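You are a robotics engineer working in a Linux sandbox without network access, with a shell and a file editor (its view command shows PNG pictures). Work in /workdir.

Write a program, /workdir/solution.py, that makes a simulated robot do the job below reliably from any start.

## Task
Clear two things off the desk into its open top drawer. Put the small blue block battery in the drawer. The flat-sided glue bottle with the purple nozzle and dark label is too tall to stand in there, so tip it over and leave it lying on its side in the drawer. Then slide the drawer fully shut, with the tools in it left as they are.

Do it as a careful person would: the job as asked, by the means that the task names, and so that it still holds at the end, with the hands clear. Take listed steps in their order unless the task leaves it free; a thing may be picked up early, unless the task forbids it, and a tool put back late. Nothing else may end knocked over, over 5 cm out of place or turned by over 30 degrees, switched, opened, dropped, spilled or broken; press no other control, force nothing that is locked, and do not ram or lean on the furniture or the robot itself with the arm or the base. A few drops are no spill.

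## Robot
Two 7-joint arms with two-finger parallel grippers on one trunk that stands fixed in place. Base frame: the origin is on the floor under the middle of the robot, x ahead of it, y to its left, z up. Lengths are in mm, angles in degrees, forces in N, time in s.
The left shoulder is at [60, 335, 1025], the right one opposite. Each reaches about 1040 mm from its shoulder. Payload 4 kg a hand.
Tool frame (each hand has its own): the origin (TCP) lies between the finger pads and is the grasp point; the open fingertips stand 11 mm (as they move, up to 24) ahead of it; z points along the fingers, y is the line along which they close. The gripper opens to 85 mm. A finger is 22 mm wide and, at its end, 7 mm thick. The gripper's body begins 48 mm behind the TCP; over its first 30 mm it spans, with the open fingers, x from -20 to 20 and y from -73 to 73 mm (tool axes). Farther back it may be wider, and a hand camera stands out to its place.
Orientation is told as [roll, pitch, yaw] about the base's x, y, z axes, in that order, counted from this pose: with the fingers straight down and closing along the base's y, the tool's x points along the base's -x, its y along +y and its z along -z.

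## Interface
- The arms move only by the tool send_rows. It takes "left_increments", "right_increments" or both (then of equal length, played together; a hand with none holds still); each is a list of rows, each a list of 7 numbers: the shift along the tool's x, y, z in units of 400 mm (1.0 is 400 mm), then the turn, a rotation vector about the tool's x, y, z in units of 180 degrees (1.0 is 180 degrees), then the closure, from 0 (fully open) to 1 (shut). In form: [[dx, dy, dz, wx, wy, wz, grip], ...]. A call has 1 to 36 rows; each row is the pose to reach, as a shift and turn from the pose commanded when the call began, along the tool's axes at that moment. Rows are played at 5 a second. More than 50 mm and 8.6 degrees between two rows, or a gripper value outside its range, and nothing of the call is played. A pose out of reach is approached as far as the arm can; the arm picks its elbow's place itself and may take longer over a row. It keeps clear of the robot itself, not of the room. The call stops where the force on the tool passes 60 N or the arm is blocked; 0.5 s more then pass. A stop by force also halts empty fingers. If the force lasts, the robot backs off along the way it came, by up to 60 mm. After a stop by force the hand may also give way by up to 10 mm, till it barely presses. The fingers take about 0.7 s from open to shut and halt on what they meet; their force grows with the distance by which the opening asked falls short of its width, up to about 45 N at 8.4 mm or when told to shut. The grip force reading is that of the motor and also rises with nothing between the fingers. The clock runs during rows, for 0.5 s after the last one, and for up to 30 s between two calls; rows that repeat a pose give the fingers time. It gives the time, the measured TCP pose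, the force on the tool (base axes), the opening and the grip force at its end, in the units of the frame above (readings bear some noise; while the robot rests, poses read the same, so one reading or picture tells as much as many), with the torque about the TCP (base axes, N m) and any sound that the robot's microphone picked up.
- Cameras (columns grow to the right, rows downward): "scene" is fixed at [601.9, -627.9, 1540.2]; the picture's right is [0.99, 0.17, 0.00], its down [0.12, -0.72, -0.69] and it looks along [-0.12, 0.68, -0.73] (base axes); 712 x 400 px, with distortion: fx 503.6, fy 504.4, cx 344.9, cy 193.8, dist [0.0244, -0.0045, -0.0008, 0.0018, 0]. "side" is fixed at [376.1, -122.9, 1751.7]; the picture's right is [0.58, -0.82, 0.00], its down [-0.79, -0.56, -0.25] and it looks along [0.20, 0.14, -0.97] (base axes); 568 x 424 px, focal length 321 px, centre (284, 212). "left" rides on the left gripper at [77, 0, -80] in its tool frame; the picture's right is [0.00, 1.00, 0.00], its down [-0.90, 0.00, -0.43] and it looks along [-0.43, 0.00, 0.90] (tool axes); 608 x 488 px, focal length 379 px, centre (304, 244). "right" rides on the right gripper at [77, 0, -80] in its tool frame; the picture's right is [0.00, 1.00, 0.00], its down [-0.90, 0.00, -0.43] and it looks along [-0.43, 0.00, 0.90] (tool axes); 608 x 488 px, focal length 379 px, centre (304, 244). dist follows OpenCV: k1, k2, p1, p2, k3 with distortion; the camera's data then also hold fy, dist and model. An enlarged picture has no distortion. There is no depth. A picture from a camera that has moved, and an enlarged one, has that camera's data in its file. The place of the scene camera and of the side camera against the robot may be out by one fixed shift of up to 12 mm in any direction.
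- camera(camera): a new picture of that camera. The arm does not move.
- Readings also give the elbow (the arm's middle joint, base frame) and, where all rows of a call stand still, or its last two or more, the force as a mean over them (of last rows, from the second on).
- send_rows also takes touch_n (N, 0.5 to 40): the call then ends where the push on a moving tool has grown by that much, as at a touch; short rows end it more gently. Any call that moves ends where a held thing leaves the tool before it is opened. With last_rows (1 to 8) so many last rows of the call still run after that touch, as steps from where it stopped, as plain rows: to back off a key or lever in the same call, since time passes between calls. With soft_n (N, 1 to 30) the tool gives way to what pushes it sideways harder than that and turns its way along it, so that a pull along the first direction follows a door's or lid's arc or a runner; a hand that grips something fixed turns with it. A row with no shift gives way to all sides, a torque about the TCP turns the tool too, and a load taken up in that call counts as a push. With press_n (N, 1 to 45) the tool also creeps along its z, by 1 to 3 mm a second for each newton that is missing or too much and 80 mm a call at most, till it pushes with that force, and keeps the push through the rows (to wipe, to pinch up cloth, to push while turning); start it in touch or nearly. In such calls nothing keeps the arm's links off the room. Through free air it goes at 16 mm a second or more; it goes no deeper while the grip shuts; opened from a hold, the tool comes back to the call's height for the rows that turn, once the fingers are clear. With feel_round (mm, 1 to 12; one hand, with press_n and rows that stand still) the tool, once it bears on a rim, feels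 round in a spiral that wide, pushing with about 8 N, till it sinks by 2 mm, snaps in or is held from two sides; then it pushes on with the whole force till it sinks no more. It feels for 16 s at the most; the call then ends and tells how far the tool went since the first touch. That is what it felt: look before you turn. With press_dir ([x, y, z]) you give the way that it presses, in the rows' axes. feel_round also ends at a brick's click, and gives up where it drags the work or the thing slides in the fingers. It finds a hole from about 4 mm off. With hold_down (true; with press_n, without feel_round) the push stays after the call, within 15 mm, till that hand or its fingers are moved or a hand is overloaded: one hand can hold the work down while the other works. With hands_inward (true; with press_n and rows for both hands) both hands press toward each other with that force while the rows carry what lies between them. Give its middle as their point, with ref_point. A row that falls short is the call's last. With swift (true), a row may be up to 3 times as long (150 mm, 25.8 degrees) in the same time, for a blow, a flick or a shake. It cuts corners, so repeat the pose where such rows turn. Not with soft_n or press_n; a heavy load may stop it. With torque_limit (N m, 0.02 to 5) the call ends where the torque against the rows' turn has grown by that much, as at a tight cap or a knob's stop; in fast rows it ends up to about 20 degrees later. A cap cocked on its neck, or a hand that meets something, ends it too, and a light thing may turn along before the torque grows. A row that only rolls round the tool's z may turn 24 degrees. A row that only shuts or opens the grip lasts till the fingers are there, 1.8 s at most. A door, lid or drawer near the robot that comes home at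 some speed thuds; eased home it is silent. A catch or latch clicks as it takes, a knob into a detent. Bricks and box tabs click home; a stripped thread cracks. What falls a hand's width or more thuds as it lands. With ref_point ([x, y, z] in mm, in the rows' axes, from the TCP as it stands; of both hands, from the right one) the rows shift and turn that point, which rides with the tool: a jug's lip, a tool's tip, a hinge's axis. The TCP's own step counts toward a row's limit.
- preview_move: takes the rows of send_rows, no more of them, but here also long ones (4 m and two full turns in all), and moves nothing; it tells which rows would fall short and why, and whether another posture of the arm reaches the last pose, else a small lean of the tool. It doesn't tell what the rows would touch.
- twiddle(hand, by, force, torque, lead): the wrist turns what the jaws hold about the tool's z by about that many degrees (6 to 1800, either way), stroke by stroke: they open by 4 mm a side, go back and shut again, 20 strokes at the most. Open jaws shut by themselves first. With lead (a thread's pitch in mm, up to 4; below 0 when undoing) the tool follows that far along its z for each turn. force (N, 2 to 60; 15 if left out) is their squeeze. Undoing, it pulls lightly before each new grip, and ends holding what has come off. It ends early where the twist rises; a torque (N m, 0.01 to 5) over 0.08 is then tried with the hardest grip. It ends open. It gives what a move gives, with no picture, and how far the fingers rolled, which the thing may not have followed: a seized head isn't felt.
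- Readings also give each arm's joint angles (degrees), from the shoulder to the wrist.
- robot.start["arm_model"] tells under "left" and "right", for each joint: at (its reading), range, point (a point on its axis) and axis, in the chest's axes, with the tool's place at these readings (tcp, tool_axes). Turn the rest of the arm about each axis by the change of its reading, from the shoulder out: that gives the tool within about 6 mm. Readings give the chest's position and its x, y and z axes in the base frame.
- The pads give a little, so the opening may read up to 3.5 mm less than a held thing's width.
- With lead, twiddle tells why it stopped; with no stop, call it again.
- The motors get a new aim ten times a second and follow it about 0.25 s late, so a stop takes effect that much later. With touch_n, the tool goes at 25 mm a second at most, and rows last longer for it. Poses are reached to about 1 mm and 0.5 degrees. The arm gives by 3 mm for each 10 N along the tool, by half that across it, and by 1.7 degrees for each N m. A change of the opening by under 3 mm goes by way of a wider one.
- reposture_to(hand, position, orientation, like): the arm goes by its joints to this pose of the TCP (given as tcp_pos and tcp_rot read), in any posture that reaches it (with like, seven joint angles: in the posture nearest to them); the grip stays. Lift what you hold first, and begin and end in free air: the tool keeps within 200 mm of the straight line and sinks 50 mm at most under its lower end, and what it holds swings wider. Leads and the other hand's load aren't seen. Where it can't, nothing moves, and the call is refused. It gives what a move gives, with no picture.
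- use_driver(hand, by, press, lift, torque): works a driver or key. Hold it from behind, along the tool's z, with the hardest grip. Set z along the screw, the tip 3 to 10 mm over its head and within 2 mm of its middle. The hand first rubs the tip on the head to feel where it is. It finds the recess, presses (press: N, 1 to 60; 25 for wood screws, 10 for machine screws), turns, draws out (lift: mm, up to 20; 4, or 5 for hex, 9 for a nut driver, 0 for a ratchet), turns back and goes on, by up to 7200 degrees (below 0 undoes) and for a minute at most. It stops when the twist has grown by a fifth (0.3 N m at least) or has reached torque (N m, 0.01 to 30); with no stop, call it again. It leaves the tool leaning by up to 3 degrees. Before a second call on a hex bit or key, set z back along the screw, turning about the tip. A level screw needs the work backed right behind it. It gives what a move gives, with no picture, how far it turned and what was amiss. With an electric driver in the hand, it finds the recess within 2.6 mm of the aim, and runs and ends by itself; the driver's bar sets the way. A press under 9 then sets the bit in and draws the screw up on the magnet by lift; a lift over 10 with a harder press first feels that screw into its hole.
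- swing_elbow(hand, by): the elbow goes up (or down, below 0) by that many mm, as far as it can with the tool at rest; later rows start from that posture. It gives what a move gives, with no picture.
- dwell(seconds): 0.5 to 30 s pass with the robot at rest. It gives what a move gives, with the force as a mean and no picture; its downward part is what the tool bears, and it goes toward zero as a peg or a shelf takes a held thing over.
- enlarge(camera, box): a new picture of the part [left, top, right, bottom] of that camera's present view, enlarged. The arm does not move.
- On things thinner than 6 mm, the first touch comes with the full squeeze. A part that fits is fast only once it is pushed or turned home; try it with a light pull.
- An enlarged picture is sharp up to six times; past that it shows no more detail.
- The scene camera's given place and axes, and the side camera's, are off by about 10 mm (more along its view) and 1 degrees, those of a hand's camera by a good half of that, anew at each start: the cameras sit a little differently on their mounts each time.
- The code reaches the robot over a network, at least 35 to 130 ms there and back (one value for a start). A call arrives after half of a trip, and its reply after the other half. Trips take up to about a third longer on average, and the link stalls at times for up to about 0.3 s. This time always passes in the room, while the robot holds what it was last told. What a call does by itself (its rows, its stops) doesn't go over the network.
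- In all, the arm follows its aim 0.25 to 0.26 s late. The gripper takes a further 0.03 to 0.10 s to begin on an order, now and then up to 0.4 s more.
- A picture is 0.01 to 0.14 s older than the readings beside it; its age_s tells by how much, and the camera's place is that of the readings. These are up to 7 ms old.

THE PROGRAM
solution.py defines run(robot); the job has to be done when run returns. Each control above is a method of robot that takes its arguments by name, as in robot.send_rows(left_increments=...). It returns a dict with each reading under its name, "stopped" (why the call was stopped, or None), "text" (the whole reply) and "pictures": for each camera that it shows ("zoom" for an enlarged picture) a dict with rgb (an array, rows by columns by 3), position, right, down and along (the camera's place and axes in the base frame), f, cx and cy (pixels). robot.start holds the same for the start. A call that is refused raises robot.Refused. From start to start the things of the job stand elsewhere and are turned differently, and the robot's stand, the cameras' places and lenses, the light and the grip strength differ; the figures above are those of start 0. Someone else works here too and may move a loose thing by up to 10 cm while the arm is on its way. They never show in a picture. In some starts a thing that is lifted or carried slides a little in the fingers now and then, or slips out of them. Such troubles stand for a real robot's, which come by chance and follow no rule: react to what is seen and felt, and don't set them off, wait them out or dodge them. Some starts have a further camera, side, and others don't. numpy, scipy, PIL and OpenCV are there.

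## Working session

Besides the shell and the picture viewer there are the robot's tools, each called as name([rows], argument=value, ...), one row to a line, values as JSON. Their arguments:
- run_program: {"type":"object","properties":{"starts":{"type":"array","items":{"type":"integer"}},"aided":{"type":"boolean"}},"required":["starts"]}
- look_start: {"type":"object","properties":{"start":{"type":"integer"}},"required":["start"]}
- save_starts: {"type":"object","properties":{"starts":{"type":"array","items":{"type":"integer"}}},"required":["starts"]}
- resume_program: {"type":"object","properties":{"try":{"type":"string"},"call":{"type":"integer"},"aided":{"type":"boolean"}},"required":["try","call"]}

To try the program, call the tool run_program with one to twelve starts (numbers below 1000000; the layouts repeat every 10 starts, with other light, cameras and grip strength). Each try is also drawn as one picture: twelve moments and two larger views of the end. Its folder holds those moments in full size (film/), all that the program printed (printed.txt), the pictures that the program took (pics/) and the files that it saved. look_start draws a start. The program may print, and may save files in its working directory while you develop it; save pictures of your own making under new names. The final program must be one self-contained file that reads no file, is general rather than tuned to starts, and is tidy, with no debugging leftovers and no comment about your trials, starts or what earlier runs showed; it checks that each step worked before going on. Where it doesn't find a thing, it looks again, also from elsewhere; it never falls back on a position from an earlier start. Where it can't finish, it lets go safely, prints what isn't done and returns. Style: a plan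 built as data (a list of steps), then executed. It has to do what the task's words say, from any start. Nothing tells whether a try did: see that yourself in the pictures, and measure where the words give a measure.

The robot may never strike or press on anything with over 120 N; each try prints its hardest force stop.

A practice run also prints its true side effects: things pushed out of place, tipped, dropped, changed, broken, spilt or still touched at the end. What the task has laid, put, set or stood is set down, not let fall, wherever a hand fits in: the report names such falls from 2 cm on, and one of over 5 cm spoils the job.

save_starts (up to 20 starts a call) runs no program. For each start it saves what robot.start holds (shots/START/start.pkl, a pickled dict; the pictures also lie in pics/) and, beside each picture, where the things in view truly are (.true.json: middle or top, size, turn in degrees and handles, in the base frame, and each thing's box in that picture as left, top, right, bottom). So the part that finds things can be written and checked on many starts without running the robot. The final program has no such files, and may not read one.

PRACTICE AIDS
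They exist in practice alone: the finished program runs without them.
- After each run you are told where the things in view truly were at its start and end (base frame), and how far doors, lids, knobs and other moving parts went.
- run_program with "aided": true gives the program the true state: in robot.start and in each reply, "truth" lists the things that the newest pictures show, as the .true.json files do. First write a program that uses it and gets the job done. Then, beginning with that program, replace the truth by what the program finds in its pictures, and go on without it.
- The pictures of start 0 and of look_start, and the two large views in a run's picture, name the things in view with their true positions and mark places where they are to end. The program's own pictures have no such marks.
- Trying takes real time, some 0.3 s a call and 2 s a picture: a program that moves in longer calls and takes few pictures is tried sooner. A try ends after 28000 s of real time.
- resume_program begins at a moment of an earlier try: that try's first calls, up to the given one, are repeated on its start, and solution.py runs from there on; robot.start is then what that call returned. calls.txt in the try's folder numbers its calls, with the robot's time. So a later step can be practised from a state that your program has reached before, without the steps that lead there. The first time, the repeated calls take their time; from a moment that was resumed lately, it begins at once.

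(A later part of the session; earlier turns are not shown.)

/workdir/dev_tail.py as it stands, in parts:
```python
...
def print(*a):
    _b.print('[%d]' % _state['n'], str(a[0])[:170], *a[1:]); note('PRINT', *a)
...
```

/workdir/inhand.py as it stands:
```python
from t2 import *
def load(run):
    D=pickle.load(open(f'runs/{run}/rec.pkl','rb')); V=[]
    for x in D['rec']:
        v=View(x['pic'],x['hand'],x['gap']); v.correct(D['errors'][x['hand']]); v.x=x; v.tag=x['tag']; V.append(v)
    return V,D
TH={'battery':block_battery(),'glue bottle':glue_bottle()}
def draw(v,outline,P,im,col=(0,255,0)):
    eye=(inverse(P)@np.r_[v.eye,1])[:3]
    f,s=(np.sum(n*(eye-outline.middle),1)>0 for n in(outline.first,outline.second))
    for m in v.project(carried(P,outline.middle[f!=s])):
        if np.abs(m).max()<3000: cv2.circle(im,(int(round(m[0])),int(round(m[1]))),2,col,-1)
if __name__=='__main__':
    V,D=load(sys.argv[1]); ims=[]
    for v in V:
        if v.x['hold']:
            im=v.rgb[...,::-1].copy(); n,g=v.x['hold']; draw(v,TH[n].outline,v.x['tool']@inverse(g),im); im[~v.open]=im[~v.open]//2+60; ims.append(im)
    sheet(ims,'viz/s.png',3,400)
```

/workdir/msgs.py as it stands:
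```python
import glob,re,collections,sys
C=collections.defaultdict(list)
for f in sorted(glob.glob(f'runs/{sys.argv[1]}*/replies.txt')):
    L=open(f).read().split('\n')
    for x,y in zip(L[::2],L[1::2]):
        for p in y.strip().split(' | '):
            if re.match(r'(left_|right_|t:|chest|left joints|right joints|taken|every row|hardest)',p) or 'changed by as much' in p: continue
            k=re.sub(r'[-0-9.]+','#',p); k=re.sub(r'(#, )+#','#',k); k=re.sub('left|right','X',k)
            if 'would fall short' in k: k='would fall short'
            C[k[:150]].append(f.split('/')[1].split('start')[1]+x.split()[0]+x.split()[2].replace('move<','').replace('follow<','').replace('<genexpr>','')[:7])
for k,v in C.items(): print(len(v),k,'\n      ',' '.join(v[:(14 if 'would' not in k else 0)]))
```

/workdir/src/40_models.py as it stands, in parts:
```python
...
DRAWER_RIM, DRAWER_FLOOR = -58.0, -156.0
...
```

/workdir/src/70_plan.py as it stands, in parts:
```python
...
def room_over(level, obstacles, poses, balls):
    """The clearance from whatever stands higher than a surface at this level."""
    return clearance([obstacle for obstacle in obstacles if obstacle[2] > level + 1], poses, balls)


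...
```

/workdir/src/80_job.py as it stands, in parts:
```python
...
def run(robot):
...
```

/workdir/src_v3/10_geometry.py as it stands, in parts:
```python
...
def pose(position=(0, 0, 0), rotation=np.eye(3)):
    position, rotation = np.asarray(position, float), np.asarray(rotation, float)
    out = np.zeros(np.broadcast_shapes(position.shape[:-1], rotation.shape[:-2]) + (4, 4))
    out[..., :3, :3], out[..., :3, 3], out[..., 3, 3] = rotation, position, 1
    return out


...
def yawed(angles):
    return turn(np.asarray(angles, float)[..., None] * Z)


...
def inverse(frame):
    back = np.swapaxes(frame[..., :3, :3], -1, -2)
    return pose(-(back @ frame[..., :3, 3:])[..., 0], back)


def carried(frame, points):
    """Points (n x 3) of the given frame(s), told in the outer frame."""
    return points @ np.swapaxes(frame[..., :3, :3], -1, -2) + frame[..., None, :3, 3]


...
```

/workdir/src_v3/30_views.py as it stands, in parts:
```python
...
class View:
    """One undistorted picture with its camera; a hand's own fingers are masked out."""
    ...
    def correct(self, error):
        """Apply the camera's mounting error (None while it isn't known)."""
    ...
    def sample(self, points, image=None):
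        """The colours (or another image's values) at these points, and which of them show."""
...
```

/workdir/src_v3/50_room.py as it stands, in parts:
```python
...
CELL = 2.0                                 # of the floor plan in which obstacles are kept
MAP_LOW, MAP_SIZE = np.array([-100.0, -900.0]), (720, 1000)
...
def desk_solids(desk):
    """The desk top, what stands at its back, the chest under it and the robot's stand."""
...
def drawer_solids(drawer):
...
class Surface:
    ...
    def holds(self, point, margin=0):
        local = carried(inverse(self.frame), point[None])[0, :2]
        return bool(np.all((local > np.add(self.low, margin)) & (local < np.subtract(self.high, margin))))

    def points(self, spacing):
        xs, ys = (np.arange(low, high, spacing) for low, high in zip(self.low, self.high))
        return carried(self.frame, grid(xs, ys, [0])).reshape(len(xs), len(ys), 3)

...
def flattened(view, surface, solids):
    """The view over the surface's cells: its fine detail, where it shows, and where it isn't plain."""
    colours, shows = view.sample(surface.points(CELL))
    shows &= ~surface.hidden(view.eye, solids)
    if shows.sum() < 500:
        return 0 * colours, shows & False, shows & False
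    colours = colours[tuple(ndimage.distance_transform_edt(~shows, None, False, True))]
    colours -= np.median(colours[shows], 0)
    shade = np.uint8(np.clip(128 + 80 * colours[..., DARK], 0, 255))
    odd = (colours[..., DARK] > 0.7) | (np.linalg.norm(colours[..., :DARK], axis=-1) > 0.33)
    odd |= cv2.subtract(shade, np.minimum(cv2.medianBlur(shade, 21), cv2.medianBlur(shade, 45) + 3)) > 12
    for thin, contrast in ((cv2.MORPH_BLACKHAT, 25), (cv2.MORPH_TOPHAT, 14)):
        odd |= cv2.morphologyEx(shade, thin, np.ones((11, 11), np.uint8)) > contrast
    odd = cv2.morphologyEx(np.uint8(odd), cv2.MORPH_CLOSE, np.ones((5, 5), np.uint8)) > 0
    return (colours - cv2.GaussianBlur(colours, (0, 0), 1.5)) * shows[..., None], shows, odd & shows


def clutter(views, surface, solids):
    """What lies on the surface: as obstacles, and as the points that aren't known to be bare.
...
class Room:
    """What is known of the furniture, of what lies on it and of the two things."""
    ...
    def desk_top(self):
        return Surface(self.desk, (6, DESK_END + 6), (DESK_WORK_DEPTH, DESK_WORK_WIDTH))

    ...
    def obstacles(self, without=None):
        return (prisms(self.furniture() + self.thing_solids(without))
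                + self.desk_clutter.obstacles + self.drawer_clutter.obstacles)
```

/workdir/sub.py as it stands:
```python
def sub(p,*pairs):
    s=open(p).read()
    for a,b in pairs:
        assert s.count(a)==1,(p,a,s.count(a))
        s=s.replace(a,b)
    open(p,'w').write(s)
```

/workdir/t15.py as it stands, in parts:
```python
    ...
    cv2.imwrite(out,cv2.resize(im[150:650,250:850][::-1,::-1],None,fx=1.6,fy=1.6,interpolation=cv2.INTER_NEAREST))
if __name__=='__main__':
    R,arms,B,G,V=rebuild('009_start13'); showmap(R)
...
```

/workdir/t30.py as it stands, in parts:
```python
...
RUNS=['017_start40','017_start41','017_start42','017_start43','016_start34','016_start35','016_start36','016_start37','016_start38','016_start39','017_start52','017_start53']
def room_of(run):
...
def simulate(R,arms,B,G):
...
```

```bash
cd /workdir && for s in 8 9 6; do echo == $s; grep -v -e reposture -e confirm -e '  slid' runs/019_start$s/log.txt | cut -c1-190 | tail -n +7; done; python msgs.py 019; python - <<'EOF'
from t15 import *
ims=[]
for s in (8,9,6):
    V,D=load(f'019_start{s}'); ims.append(V[-1].rgb[...,::-1])
cv2.imwrite('viz/s.png',np.hstack(ims))
EOF
```

```text
== 8
[57] widened 369.9 best bottle room 20.4
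[57] took battery None
[71] took glue bottle ('left w42 grasp [-8.  0.  4.] [ 0.9  0.  -0.5] cam 0.9 goal [100. 475.  60.] [0. 0. 1.] lift 85', 41.6, 22.6)
[76] lowered [-0.  -0.3  0.3]
[79] delivered glue bottle fell False [789.8 405.1 810.1] [ 0. -0. 10.]
[87] locate glue bottle 2 0.53 [790.1 404.7 810.5] [ 0.  0. 10.] [0.7 1. ]
[87] took battery None
[99] took battery ('left w18 grasp [-10.   0.   5.] [ 0.9  0.  -0.5] cam 0.9 goal [ 75. 100.  22.] [0. 0. 1.] lift 77', 17.5, 23.0)
[103] lowered [ 0.  -0.1  0.4]
[106] delivered battery fell False [765.4  30.3 773.1] [-0.1  0.  10. ]
[114] locate battery 2 0.61 [765.3  30.8 773. ] [ 0.  0. 10.] [  0.5 177.9]
[114] took battery None
[126] took battery ('left w18 grasp [10. -0.  5.] [-0.9  0.  -0.5] cam 0.9 goal [100. 125.  22.] [0. 0. 1.] lift 77', 17.7, 23.2)
[130] lowered [ 0.6 -0.1 -0.2]
[133] delivered battery fell False [790.   55.5 773. ] [-0.  0. 10.]
[141] locate battery 2 0.69 [791.1  55.1 773. ] [ 0.  0. 10.] [1.1 3.8]
[155] took battery ('right w26 grasp [ 0. 21.  7.] [ 0.  -0.9 -0.5] cam 0.9 goal [ -74.   78. -147.] [-0.9 -0.5  0. ] lift 78', 26.4, 22.6)
[159] lowered [ 0.8 -0.5 -0.2]
[162] delivered battery fell False [617.5   7.9 603.3] [-8.6 -5.   0. ]
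[173] locate battery 2 0.56 [620.5   9.  603.3] [-8.6 -5.1  0. ] [3.2 0.3]
[173] took glue bottle None
[188] took glue bottle ('left w42 grasp [-8.  0.  4.] [ 0.9  0.  -0.5] cam 0.9 goal [125. 150.  60.] [0. 0. 1.] lift 85', 41.5, 22.4)
[193] lowered [ 0.7 -1.  -0.1]
[196] delivered glue bottle fell False [816.1  79.4 810.1] [-0.  0. 10.]
[204] locate glue bottle 2 0.57 [816.1  79.2 810.5] [ 0.  0. 10.] [0.4 1.2]
[219] took glue bottle ('right w66 grasp [ 0. -4. -1.] [ 0.   0.9 -0.4] cam 0.9 goal [ -62.  -26. -135.] [-0.7 -0.7  0. ] lift 80', 65.2, 22.6)
[232] lowered [-0.2 -0.3 16.1]
[235] delivered glue bottle fell False [628.5 -96.6 615.5] [-6.7 -7.5 -0. ]
[243] locate glue bottle 2 0.67 [628.  -89.7 615.5] [-7.1 -7.   0. ] [  6.9 180. ]
[256] slid drawer False 53.1
[275] slid drawer True 0.5
[278] PRINT Done.
[278] cpu 108 t 684.8
== 9
[56] widened 370.1 best bottle room 20.8
[68] took battery ('right w26 grasp [ 0. 21.  7.] [ 0.  -0.9 -0.5] cam 0.9 goal [ -74.   68. -147.] [-1.  0.  0.] lift 78', 26.4, 25.7)
[72] lowered [ 0.3  0.5 -0.5]
[75] delivered battery fell False [ 566.6 -101.1  603.4] [-10.   0.   0.]
[83] locate battery 2 0.61 [ 572.2 -100.9  603.4] [10. -0.  0.] [  5.6 179.8]
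[83] took glue bottle None
[83] took glue bottle None
[83] took glue bottle None
[83] took glue bottle None
[83] took glue bottle None
[83] took glue bottle None
[95] took glue bottle ('right w66 grasp [ 0. -4. -1.] [ 0.   1.  -0.1] cam 1.0 goal [ -94.  -18. -111.] [-0.3 -1.   0. ] lift 79', 65.0, 25.8)
[102] lowered [  0.2  -0.4 -17.3]
[105] delivered glue bottle fell False [ 546.4 -187.8  615.6] [-2.6 -9.6 -0. ]
[113] locate glue bottle 2 0.74 [ 548.  -183.4  615.6] [-2.5 -9.7  0. ] [4.6 0.9]
[126] slid drawer False 76.9
[138] slid drawer False 60.8
[152] slid drawer True 0.4
[155] PRINT Done.
[155] cpu 96 t 383.8
== 6
[58] widened 371.4 best bottle room 16.8
[58] took battery None
[70] took glue bottle ('right w42 grasp [ 9. -0.  2.] [-1.   0.  -0.3] cam 1.0 goal [150. 475.  60.] [0. 0. 1.] lift 82', 41.4, 42.1)
[75] lowered [-0.2 -0.1  0. ]
[78] delivered glue bottle fell False [555.  421.  810.1] [-0. -0. 10.]
[87] locate glue bottle 2 0.65 [555.2 421.7 810.4] [ 0.  0. 10.] [0.8 1.6]
[101] took battery ('right w26 grasp [ 0. 21.  7.] [ 0.  -0.9 -0.5] cam 0.9 goal [ -75.   78. -147.] [-0.9 -0.5  0. ] lift 78', 26.2, 42.0)
[105] lowered [-0.2  0.6  0. ]
[108] delivered battery fell False [675.7 -18.7 603.2] [-2.7 -9.6  0. ]
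[116] locate battery 2 0.65 [675.9 -18.4 603.2] [-2.6 -9.7  0. ] [0.4 0.4]
[116] took glue bottle None
[116] took glue bottle None
[116] took glue bottle None
[116] took glue bottle None
[116] took glue bottle None
[116] took glue bottle None
[130] took glue bottle ('left w66 grasp [ 0. -4. -1.] [ 0.   1.  -0.3] cam 1.0 goal [-119.   46. -111.] [-0.5  0.9  0. ] lift 79', 65.4, 40.9)
[137] lowered [ -0.3   0.1 -10.8]
[140] delivered glue bottle fell False [667.2 -72.9 615.6] [-9.7  2.6 -0.1]
[148] locate glue bottle 2 0.48 [676.3 -55.  615.4] [-9.8  1.8  0. ] [ 20.1 179.8]
[163] slid drawer True -0.9
[166] PRINT Done.
[166] cpu 107 t 420.4
3 would fall short 
       
```

View /workdir/viz/s.png

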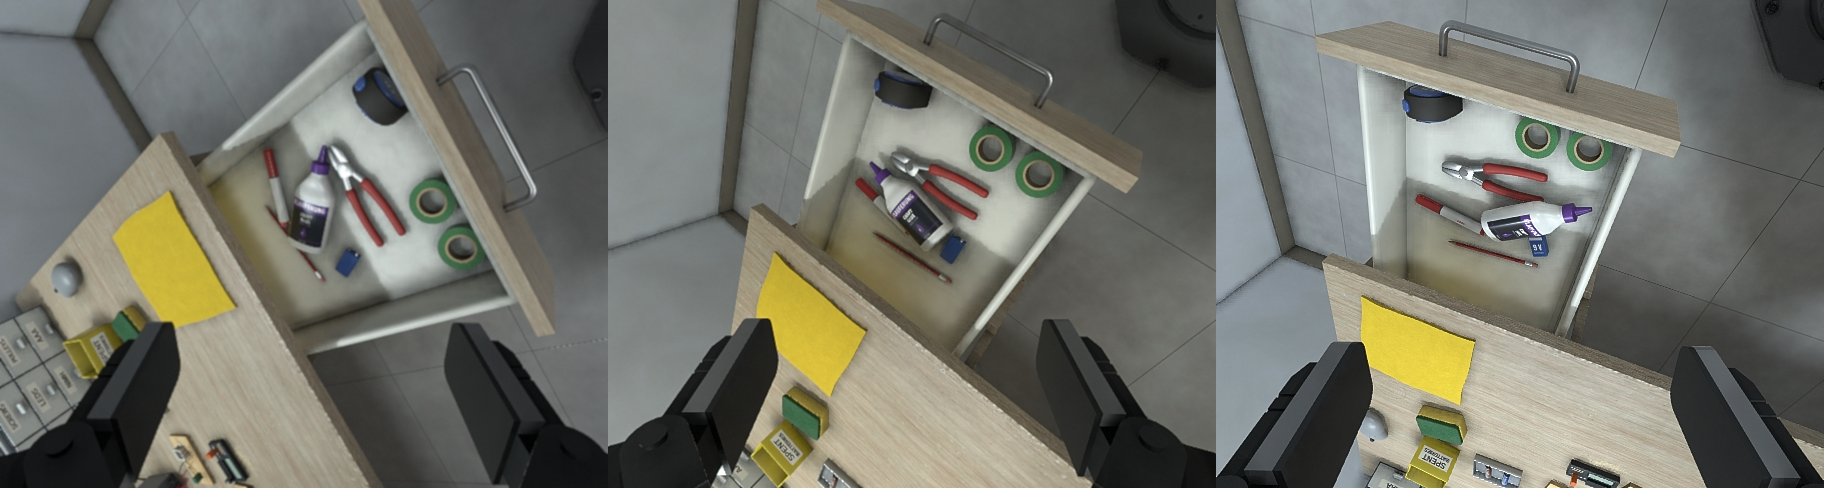

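```bash
cd /workdir && cat > t35.py <<'EOF'
from t15 import *
def dviews(run):
    f=f'viz/dv_{run}.pkl'
    if not os.path.exists(f):
        D=pickle.load(open(f'runs/{run}/rec.pkl','rb')); later=[r for r in D['rec'] if r['desk'] is not None]
        pickle.dump((later[:4],D['errors'],later[0]['desk'],later[5]['drawer']),open(f,'wb'))
    recs,err,desk,drawer=pickle.load(open(f,'rb')); V=[]
    for r in recs:
        v=View(r['pic'],r['hand'],r['gap']); v.correct(err[r['hand']]); V.append(v)
    R=Room([]); R.desk,R.drawer=desk,drawer
    return R,V
def tile(run):
    R,V=dviews(run); S=R.drawer_floor
    c=clutter(V,S,desk_solids(R.desk)[:1]+drawer_solids(R.drawer))
    pts=S.points(CELL)
    ims=[v.sample(pts,v.rgb.astype(np.float32)) for v in V]
    im=max(ims,key=lambda a:a[1].sum())[0].astype(np.uint8)[...,::-1]
    loc=np.rint((carried(inverse(S.frame),c.taken)[:,:2]-S.low)/CELL).astype(int)
    m=np.zeros(im.shape[:2],np.uint8); m[loc[:,0],loc[:,1]]=1
    im=cv2.resize(im,None,fx=2,fy=2); m=cv2.resize(m,None,fx=2,fy=2,interpolation=cv2.INTER_NEAREST)
    cv2.drawContours(im,cv2.findContours(m,cv2.RETR_LIST,cv2.CHAIN_APPROX_NONE)[0],-1,(255,0,255),1)
    out=np.zeros((304,326,3),np.uint8); out[:im.shape[0],:im.shape[1]]=im[::-1,::-1]
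    cv2.putText(out,run[:3]+' '+run[9:],(3,14),0,0.5,(0,0,0),1)
    return out
ALL=[os.path.basename(os.path.dirname(f)) for f in sorted(glob.glob('runs/01[6789]_*/rec.pkl'))]
if __name__=='__main__':
    T=[tile(r) for r in ALL[:24]]; T+=[T[0]*0]*(-len(T)%6)
    cv2.imwrite('viz/s.png',np.vstack([np.hstack(T[i:i+6]) for i in range(0,len(T),6)]))
EOF
time python t35.py
```

```text
real	0m12.357s
user	0m8.637s
sys	0m1.128s
```

View /workdir/viz/s.png

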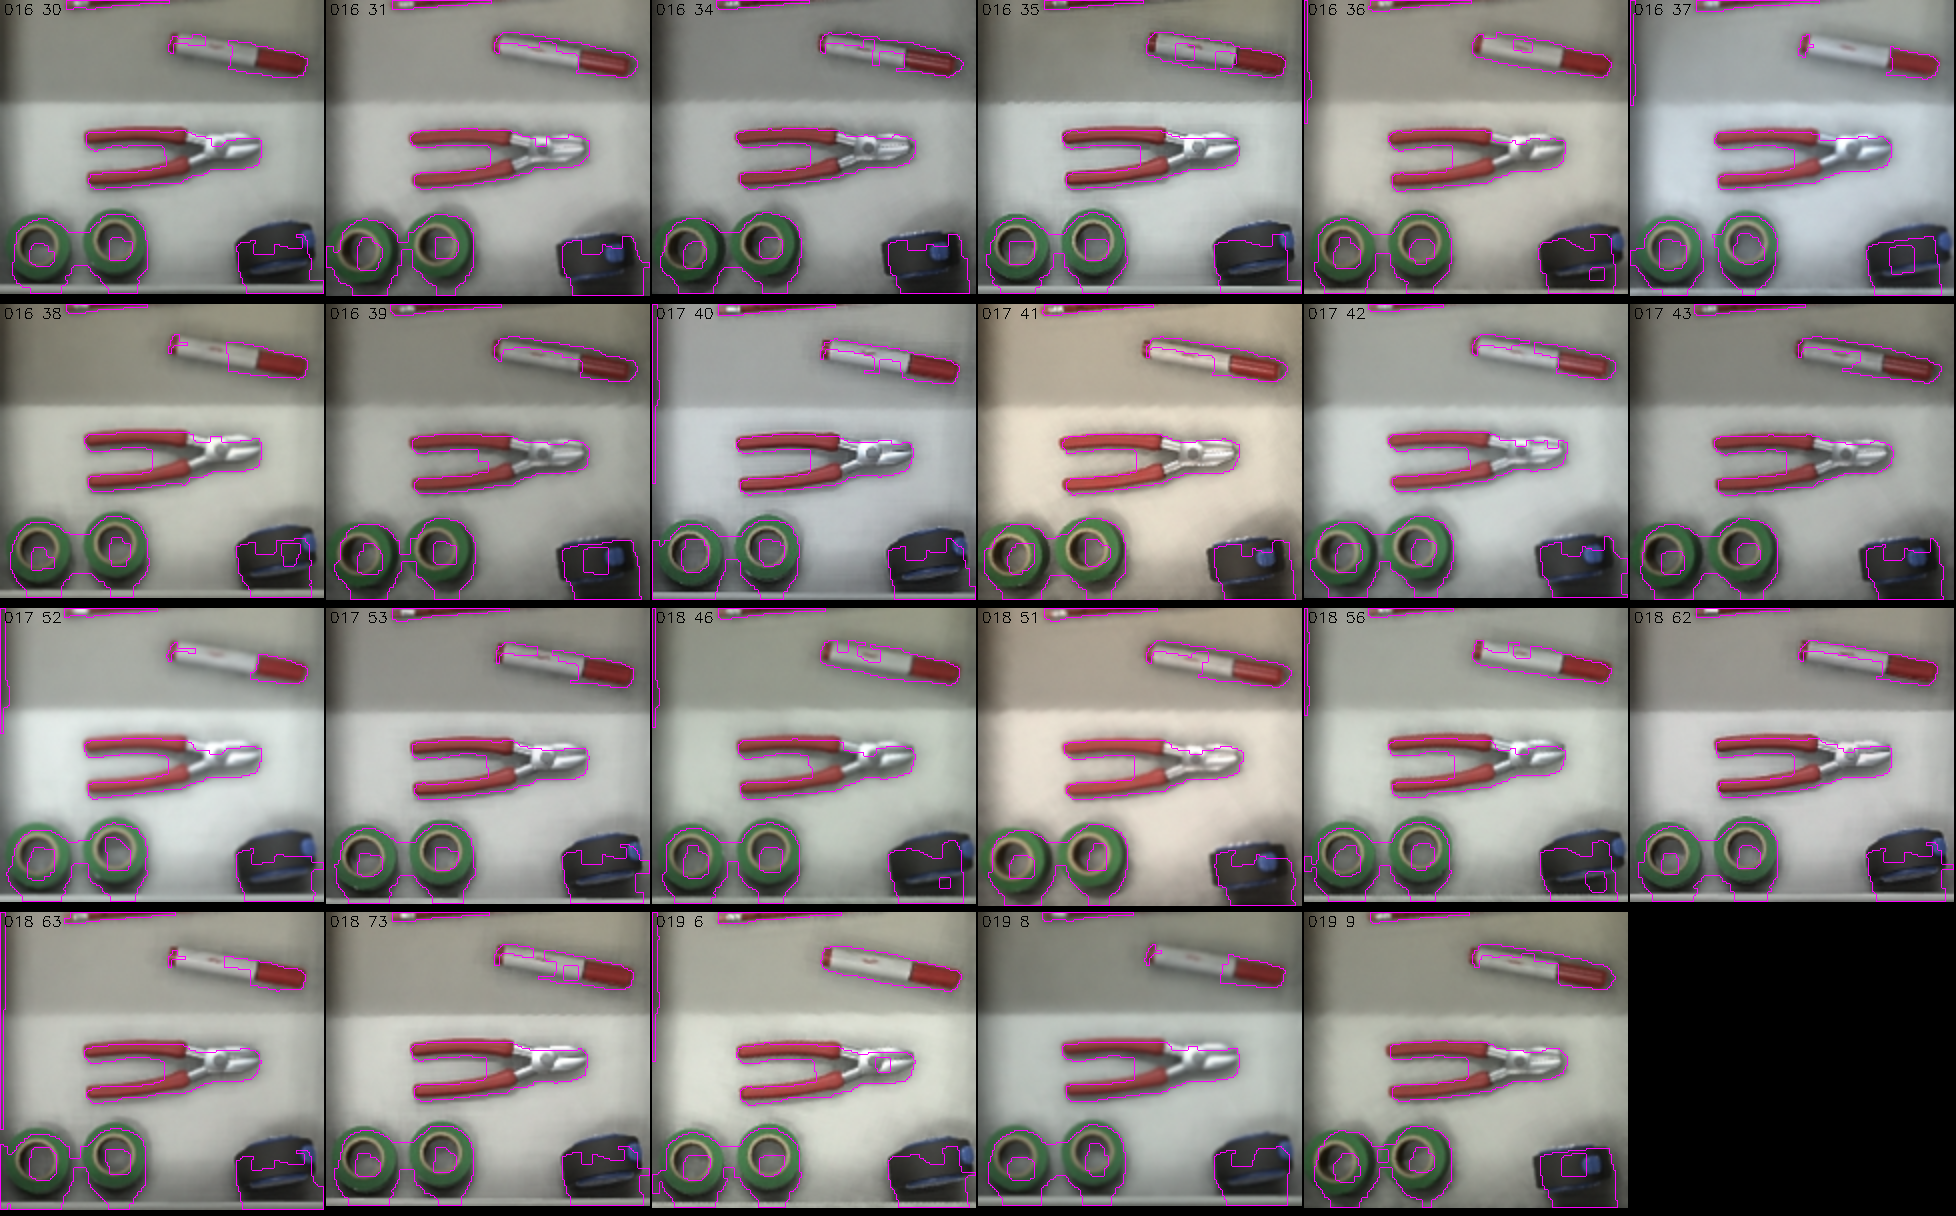

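```bash
cd /workdir && python - <<'EOF'
from sub import sub
sub('src/50_room.py',('''    for thin, contrast in ((cv2.MORPH_BLACKHAT, 25), (cv2.MORPH_TOPHAT, 14)):
        odd |= cv2.morphologyEx(shade, thin, np.ones((11, 11), np.uint8)) > contrast
''','''    for thin, size, contrast in ((cv2.MORPH_BLACKHAT, 11, 25), (cv2.MORPH_TOPHAT, 15, 11)):
        odd |= cv2.morphologyEx(shade, thin, np.ones((size, size), np.uint8)) > contrast
'''))
EOF
python t35.py
```

```text
(no output)
```

View /workdir/viz/s.png

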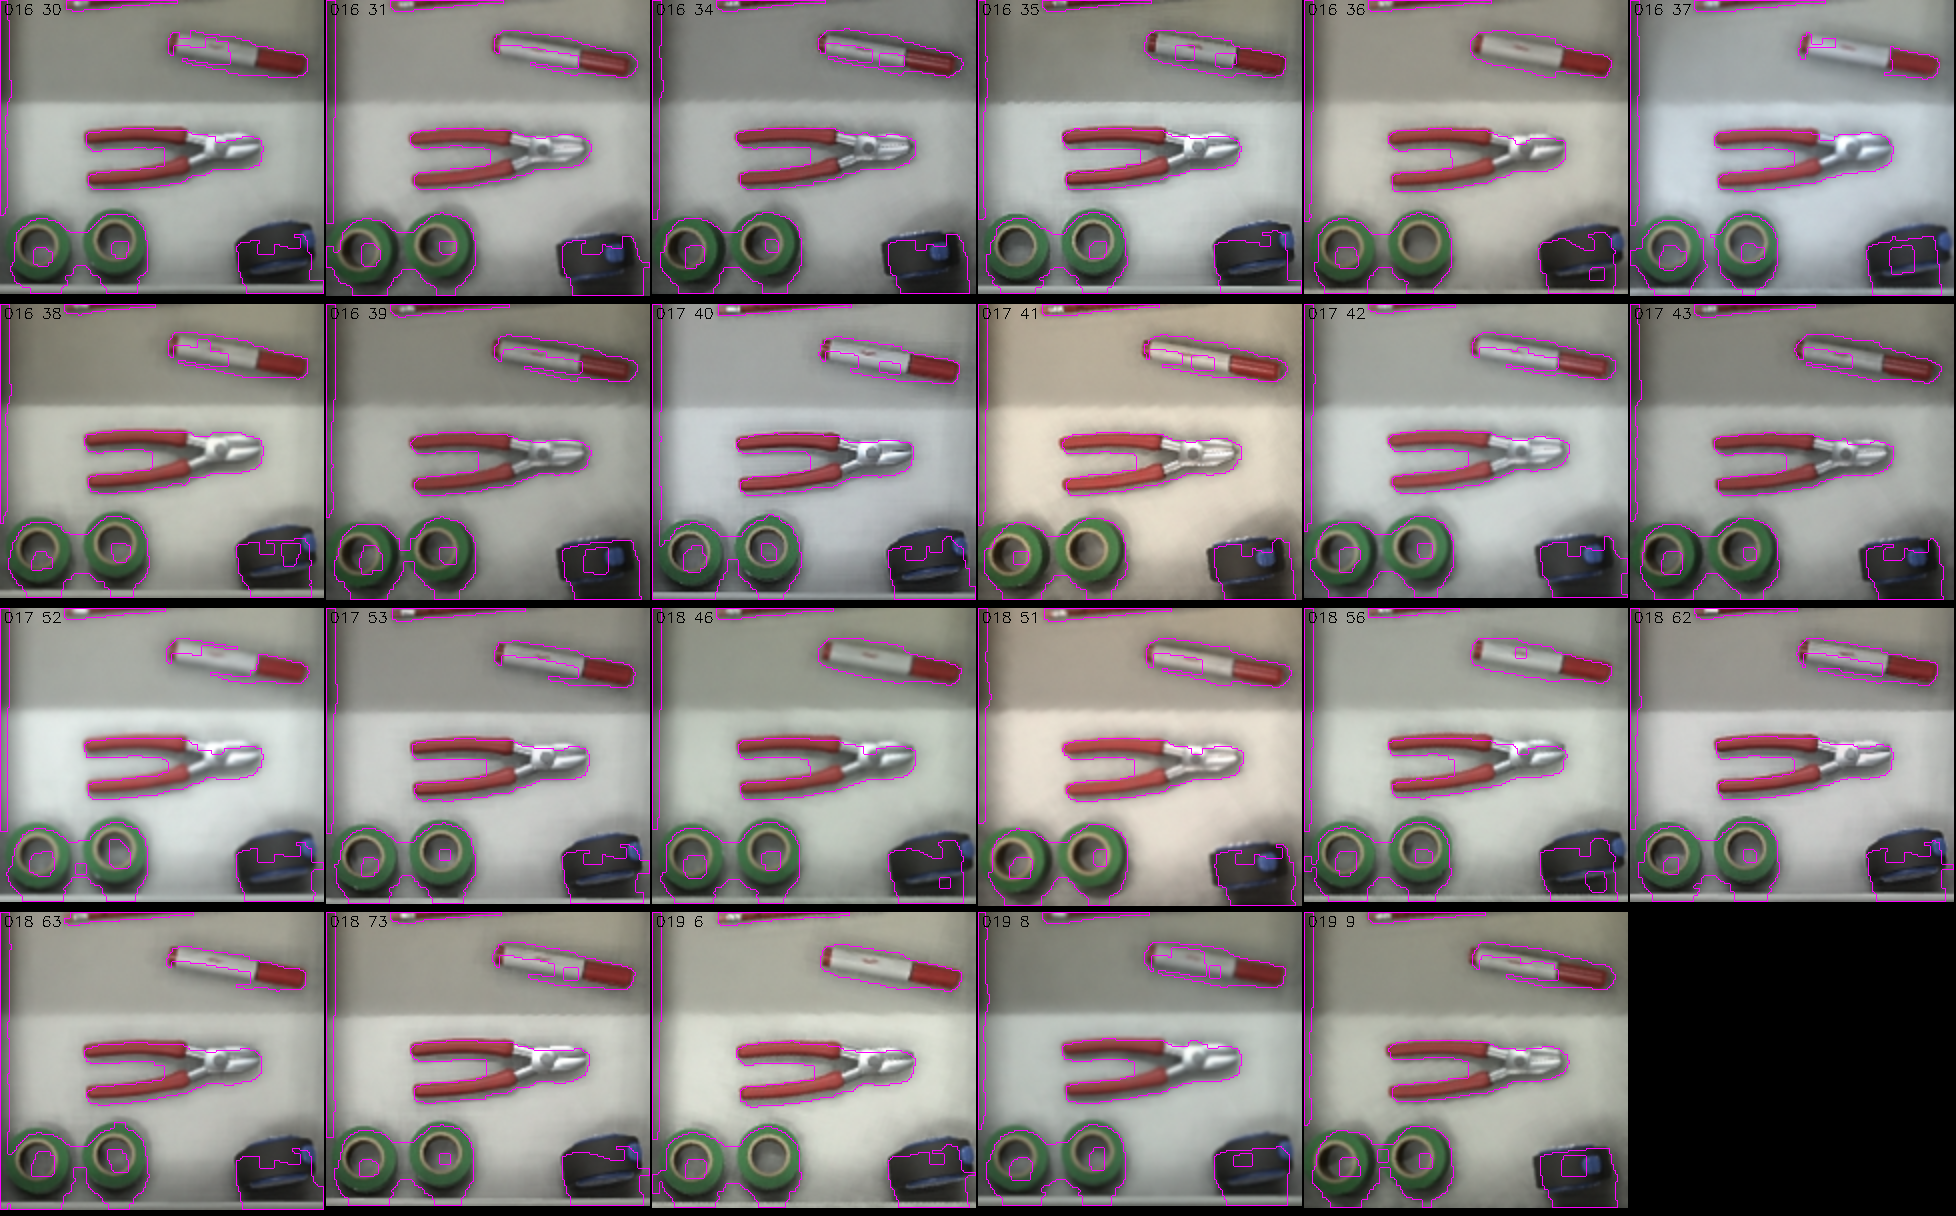

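```bash
cd /workdir && python - <<'EOF'
from sub import sub
sub('src/50_room.py',('((cv2.MORPH_BLACKHAT, 11, 25), (cv2.MORPH_TOPHAT, 15, 11))','((cv2.MORPH_BLACKHAT, 15, 16), (cv2.MORPH_TOPHAT, 11, 14))'))
EOF
python t35.py
```

```text
(no output)
```

View /workdir/viz/s.png

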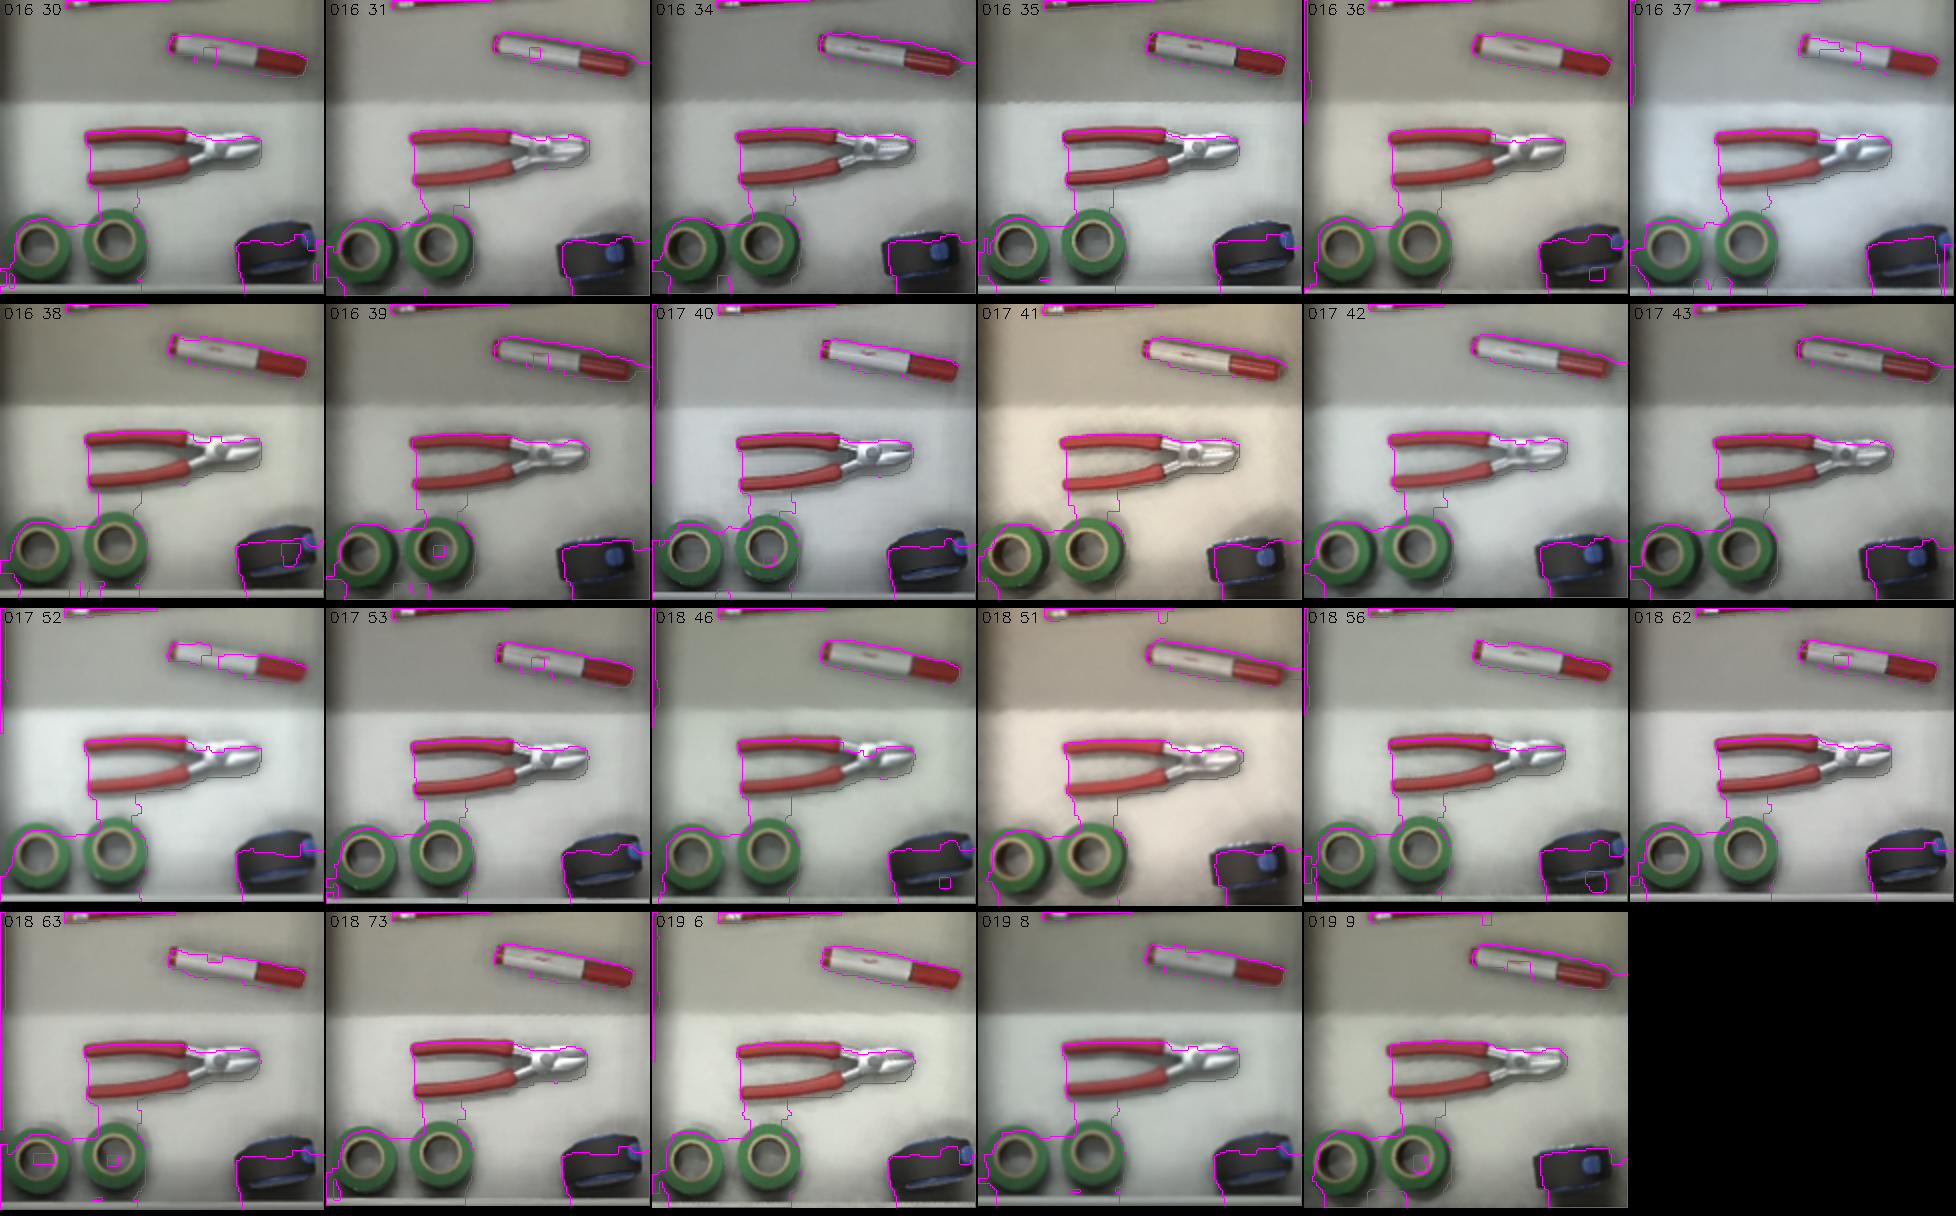

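```bash
cd /workdir && python - <<'EOF'
from sub import sub
sub('src/50_room.py',('''    for thin, size, contrast in ((cv2.MORPH_BLACKHAT, 15, 16), (cv2.MORPH_TOPHAT, 11, 14)):
        odd |= cv2.morphologyEx(shade, thin, np.ones((size, size), np.uint8)) > contrast
''','''    for thin in (cv2.MORPH_BLACKHAT, cv2.MORPH_TOPHAT):
        odd |= cv2.morphologyEx(shade, thin, np.ones((11, 11), np.uint8)) > 14
'''))
EOF
python t35.py; mkdir -p viz/old && mv viz/room_01[67]*.pkl viz/old/; python - <<'EOF'
from t30 import *
for r in RUNS:
    R,a,B,G=room_of(r)
    D=inverse(R.desk)
    out=[]
    for d,b,t in R.desk_clutter.obstacles:
        lab,n=ndimage.label(d==0)
        for i in range(1,n+1):
            c=np.argwhere(lab==i); p=carried(D,np.c_[c*CELL+MAP_LOW,0*c[:,0]])[:,:2]
            if p[:,0].min()<280: out.append('(%.0f..%.0f,%.0f..%.0f h%.0f)'%(p[:,0].min(),p[:,0].max(),p[:,1].min(),p[:,1].max(),t-b))
    old=pickle.load(open(f'viz/old/room_{r}.pkl','rb'))
    print(r,len(old[4][1]),len(R.desk_clutter.taken),[(round(t-b),int((d==0).sum())) for d,b,t in old[5][0]],[(round(t-b),int((d==0).sum())) for d,b,t in R.drawer_clutter.obstacles],*out)
EOF
```

```text
017_start40 16826 16985 [(24, 2199), (40, 1963), (75, 1454)] [(24, 4817), (75, 1601)]
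017_start41 17549 18020 [(24, 4160), (75, 1204)] [(24, 4993), (75, 1388)]
017_start42 17931 17969 [(24, 3872), (75, 1111)] [(24, 4967), (75, 1263)] (201..265,129..277 h24)
017_start43 16315 16377 [(24, 4270), (75, 1098)] [(24, 5120), (75, 1352)] (200..262,131..231 h24) (212..226,245..277 h24)
016_start34 21549 22102 [(24, 4100), (75, 1110)] [(24, 5123), (75, 1315)]
016_start35 23012 23432 [(24, 2345), (40, 1847), (75, 1166)] [(24, 2823), (40, 2114), (75, 1191)]
016_start36 20696 20884 [(24, 2107), (40, 1480), (75, 1055)] [(24, 4319), (75, 1144)]
016_start37 18099 18181 [(24, 1583), (40, 1553), (75, 797)] [(24, 2126), (40, 1829), (75, 904)]
016_start38 18163 18591 [(24, 4135), (75, 985)] [(24, 5114), (75, 1162)]
016_start39 27902 27961 [(24, 3983), (75, 1086)] [(24, 4875), (75, 1285)] (188..210,-169..-167 h24) (218..238,-167..-165 h24) (235..262,-79..39 h24)
017_start52 16525 16553 [(24, 1796), (40, 1673), (75, 1225)] [(24, 4607), (75, 1391)] (202..264,131..231 h24)
017_start53 16428 16458 [(24, 2098), (40, 1910), (75, 1177)] [(24, 5090), (75, 1327)] (203..265,130..238 h24) (215..227,250..274 h24)
```

View /workdir/viz/s.png

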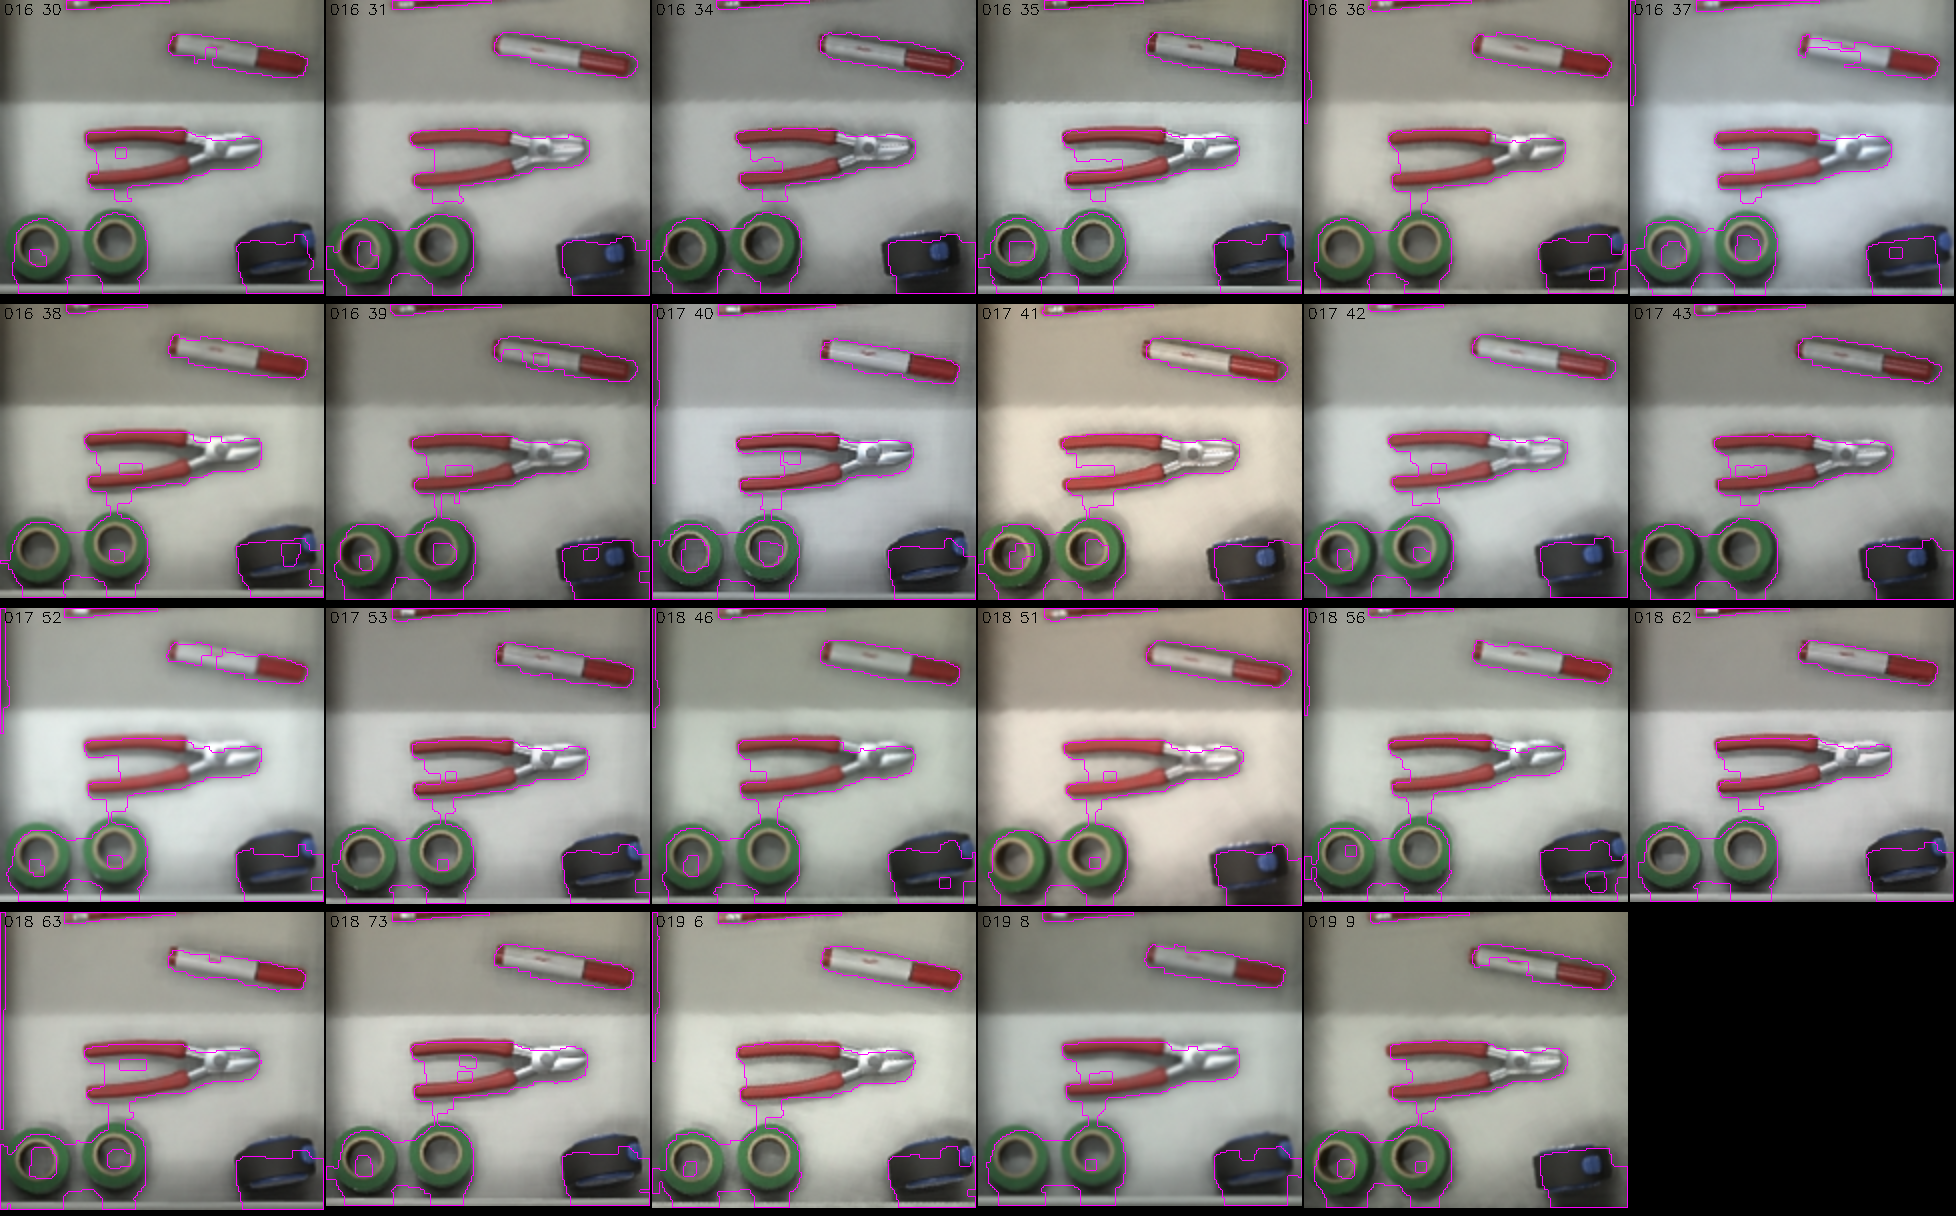

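```bash
cd /workdir && cat > t36.py <<'EOF'
from t30 import *
def case(seed):
    rng=np.random.default_rng(seed); run=RUNS[seed%len(RUNS)]
    R,arms,B,G=room_of(run)
    T=(B,G)[seed//12%2]
    obst=R.obstacles(without=T)
    while True:
        p=(rng.uniform(20,260),rng.uniform(-120,520),0); rest=rng.choice([1,1,2])
        T.pose=R.desk@pose(p)@yawed(rng.uniform(0,360))@T.rests[rest]
        pts=carried(T.pose,T.surface)
        if room_over(R.desk[2,3],obst,T.pose,T.surface)>6 and all(R.desk_top.holds(q,-6) for q in pts): break
    if T is G: B.pose=R.desk@pose((-215,-45,DRAWER_FLOOR+22.5))
    return '%d %s %s rest %d '%(seed,run[-2:],T.name[0],rest)+simulate(R,arms,B,G)
if __name__=='__main__':
    with mp.get_context('spawn').Pool(2) as p:
        for r in p.imap(case,range(int(sys.argv[1]),int(sys.argv[2]))): print(r,flush=True)
EOF
OMP_NUM_THREADS=1 OPENBLAS_NUM_THREADS=1 timeout 2400 python t36.py 0 72 > o1.txt 2>o2.txt; cat o1.txt
```

```text
Still running in the background as job /tmp/bash_jobs.1000/339d18b79895 (pid 31911).
```

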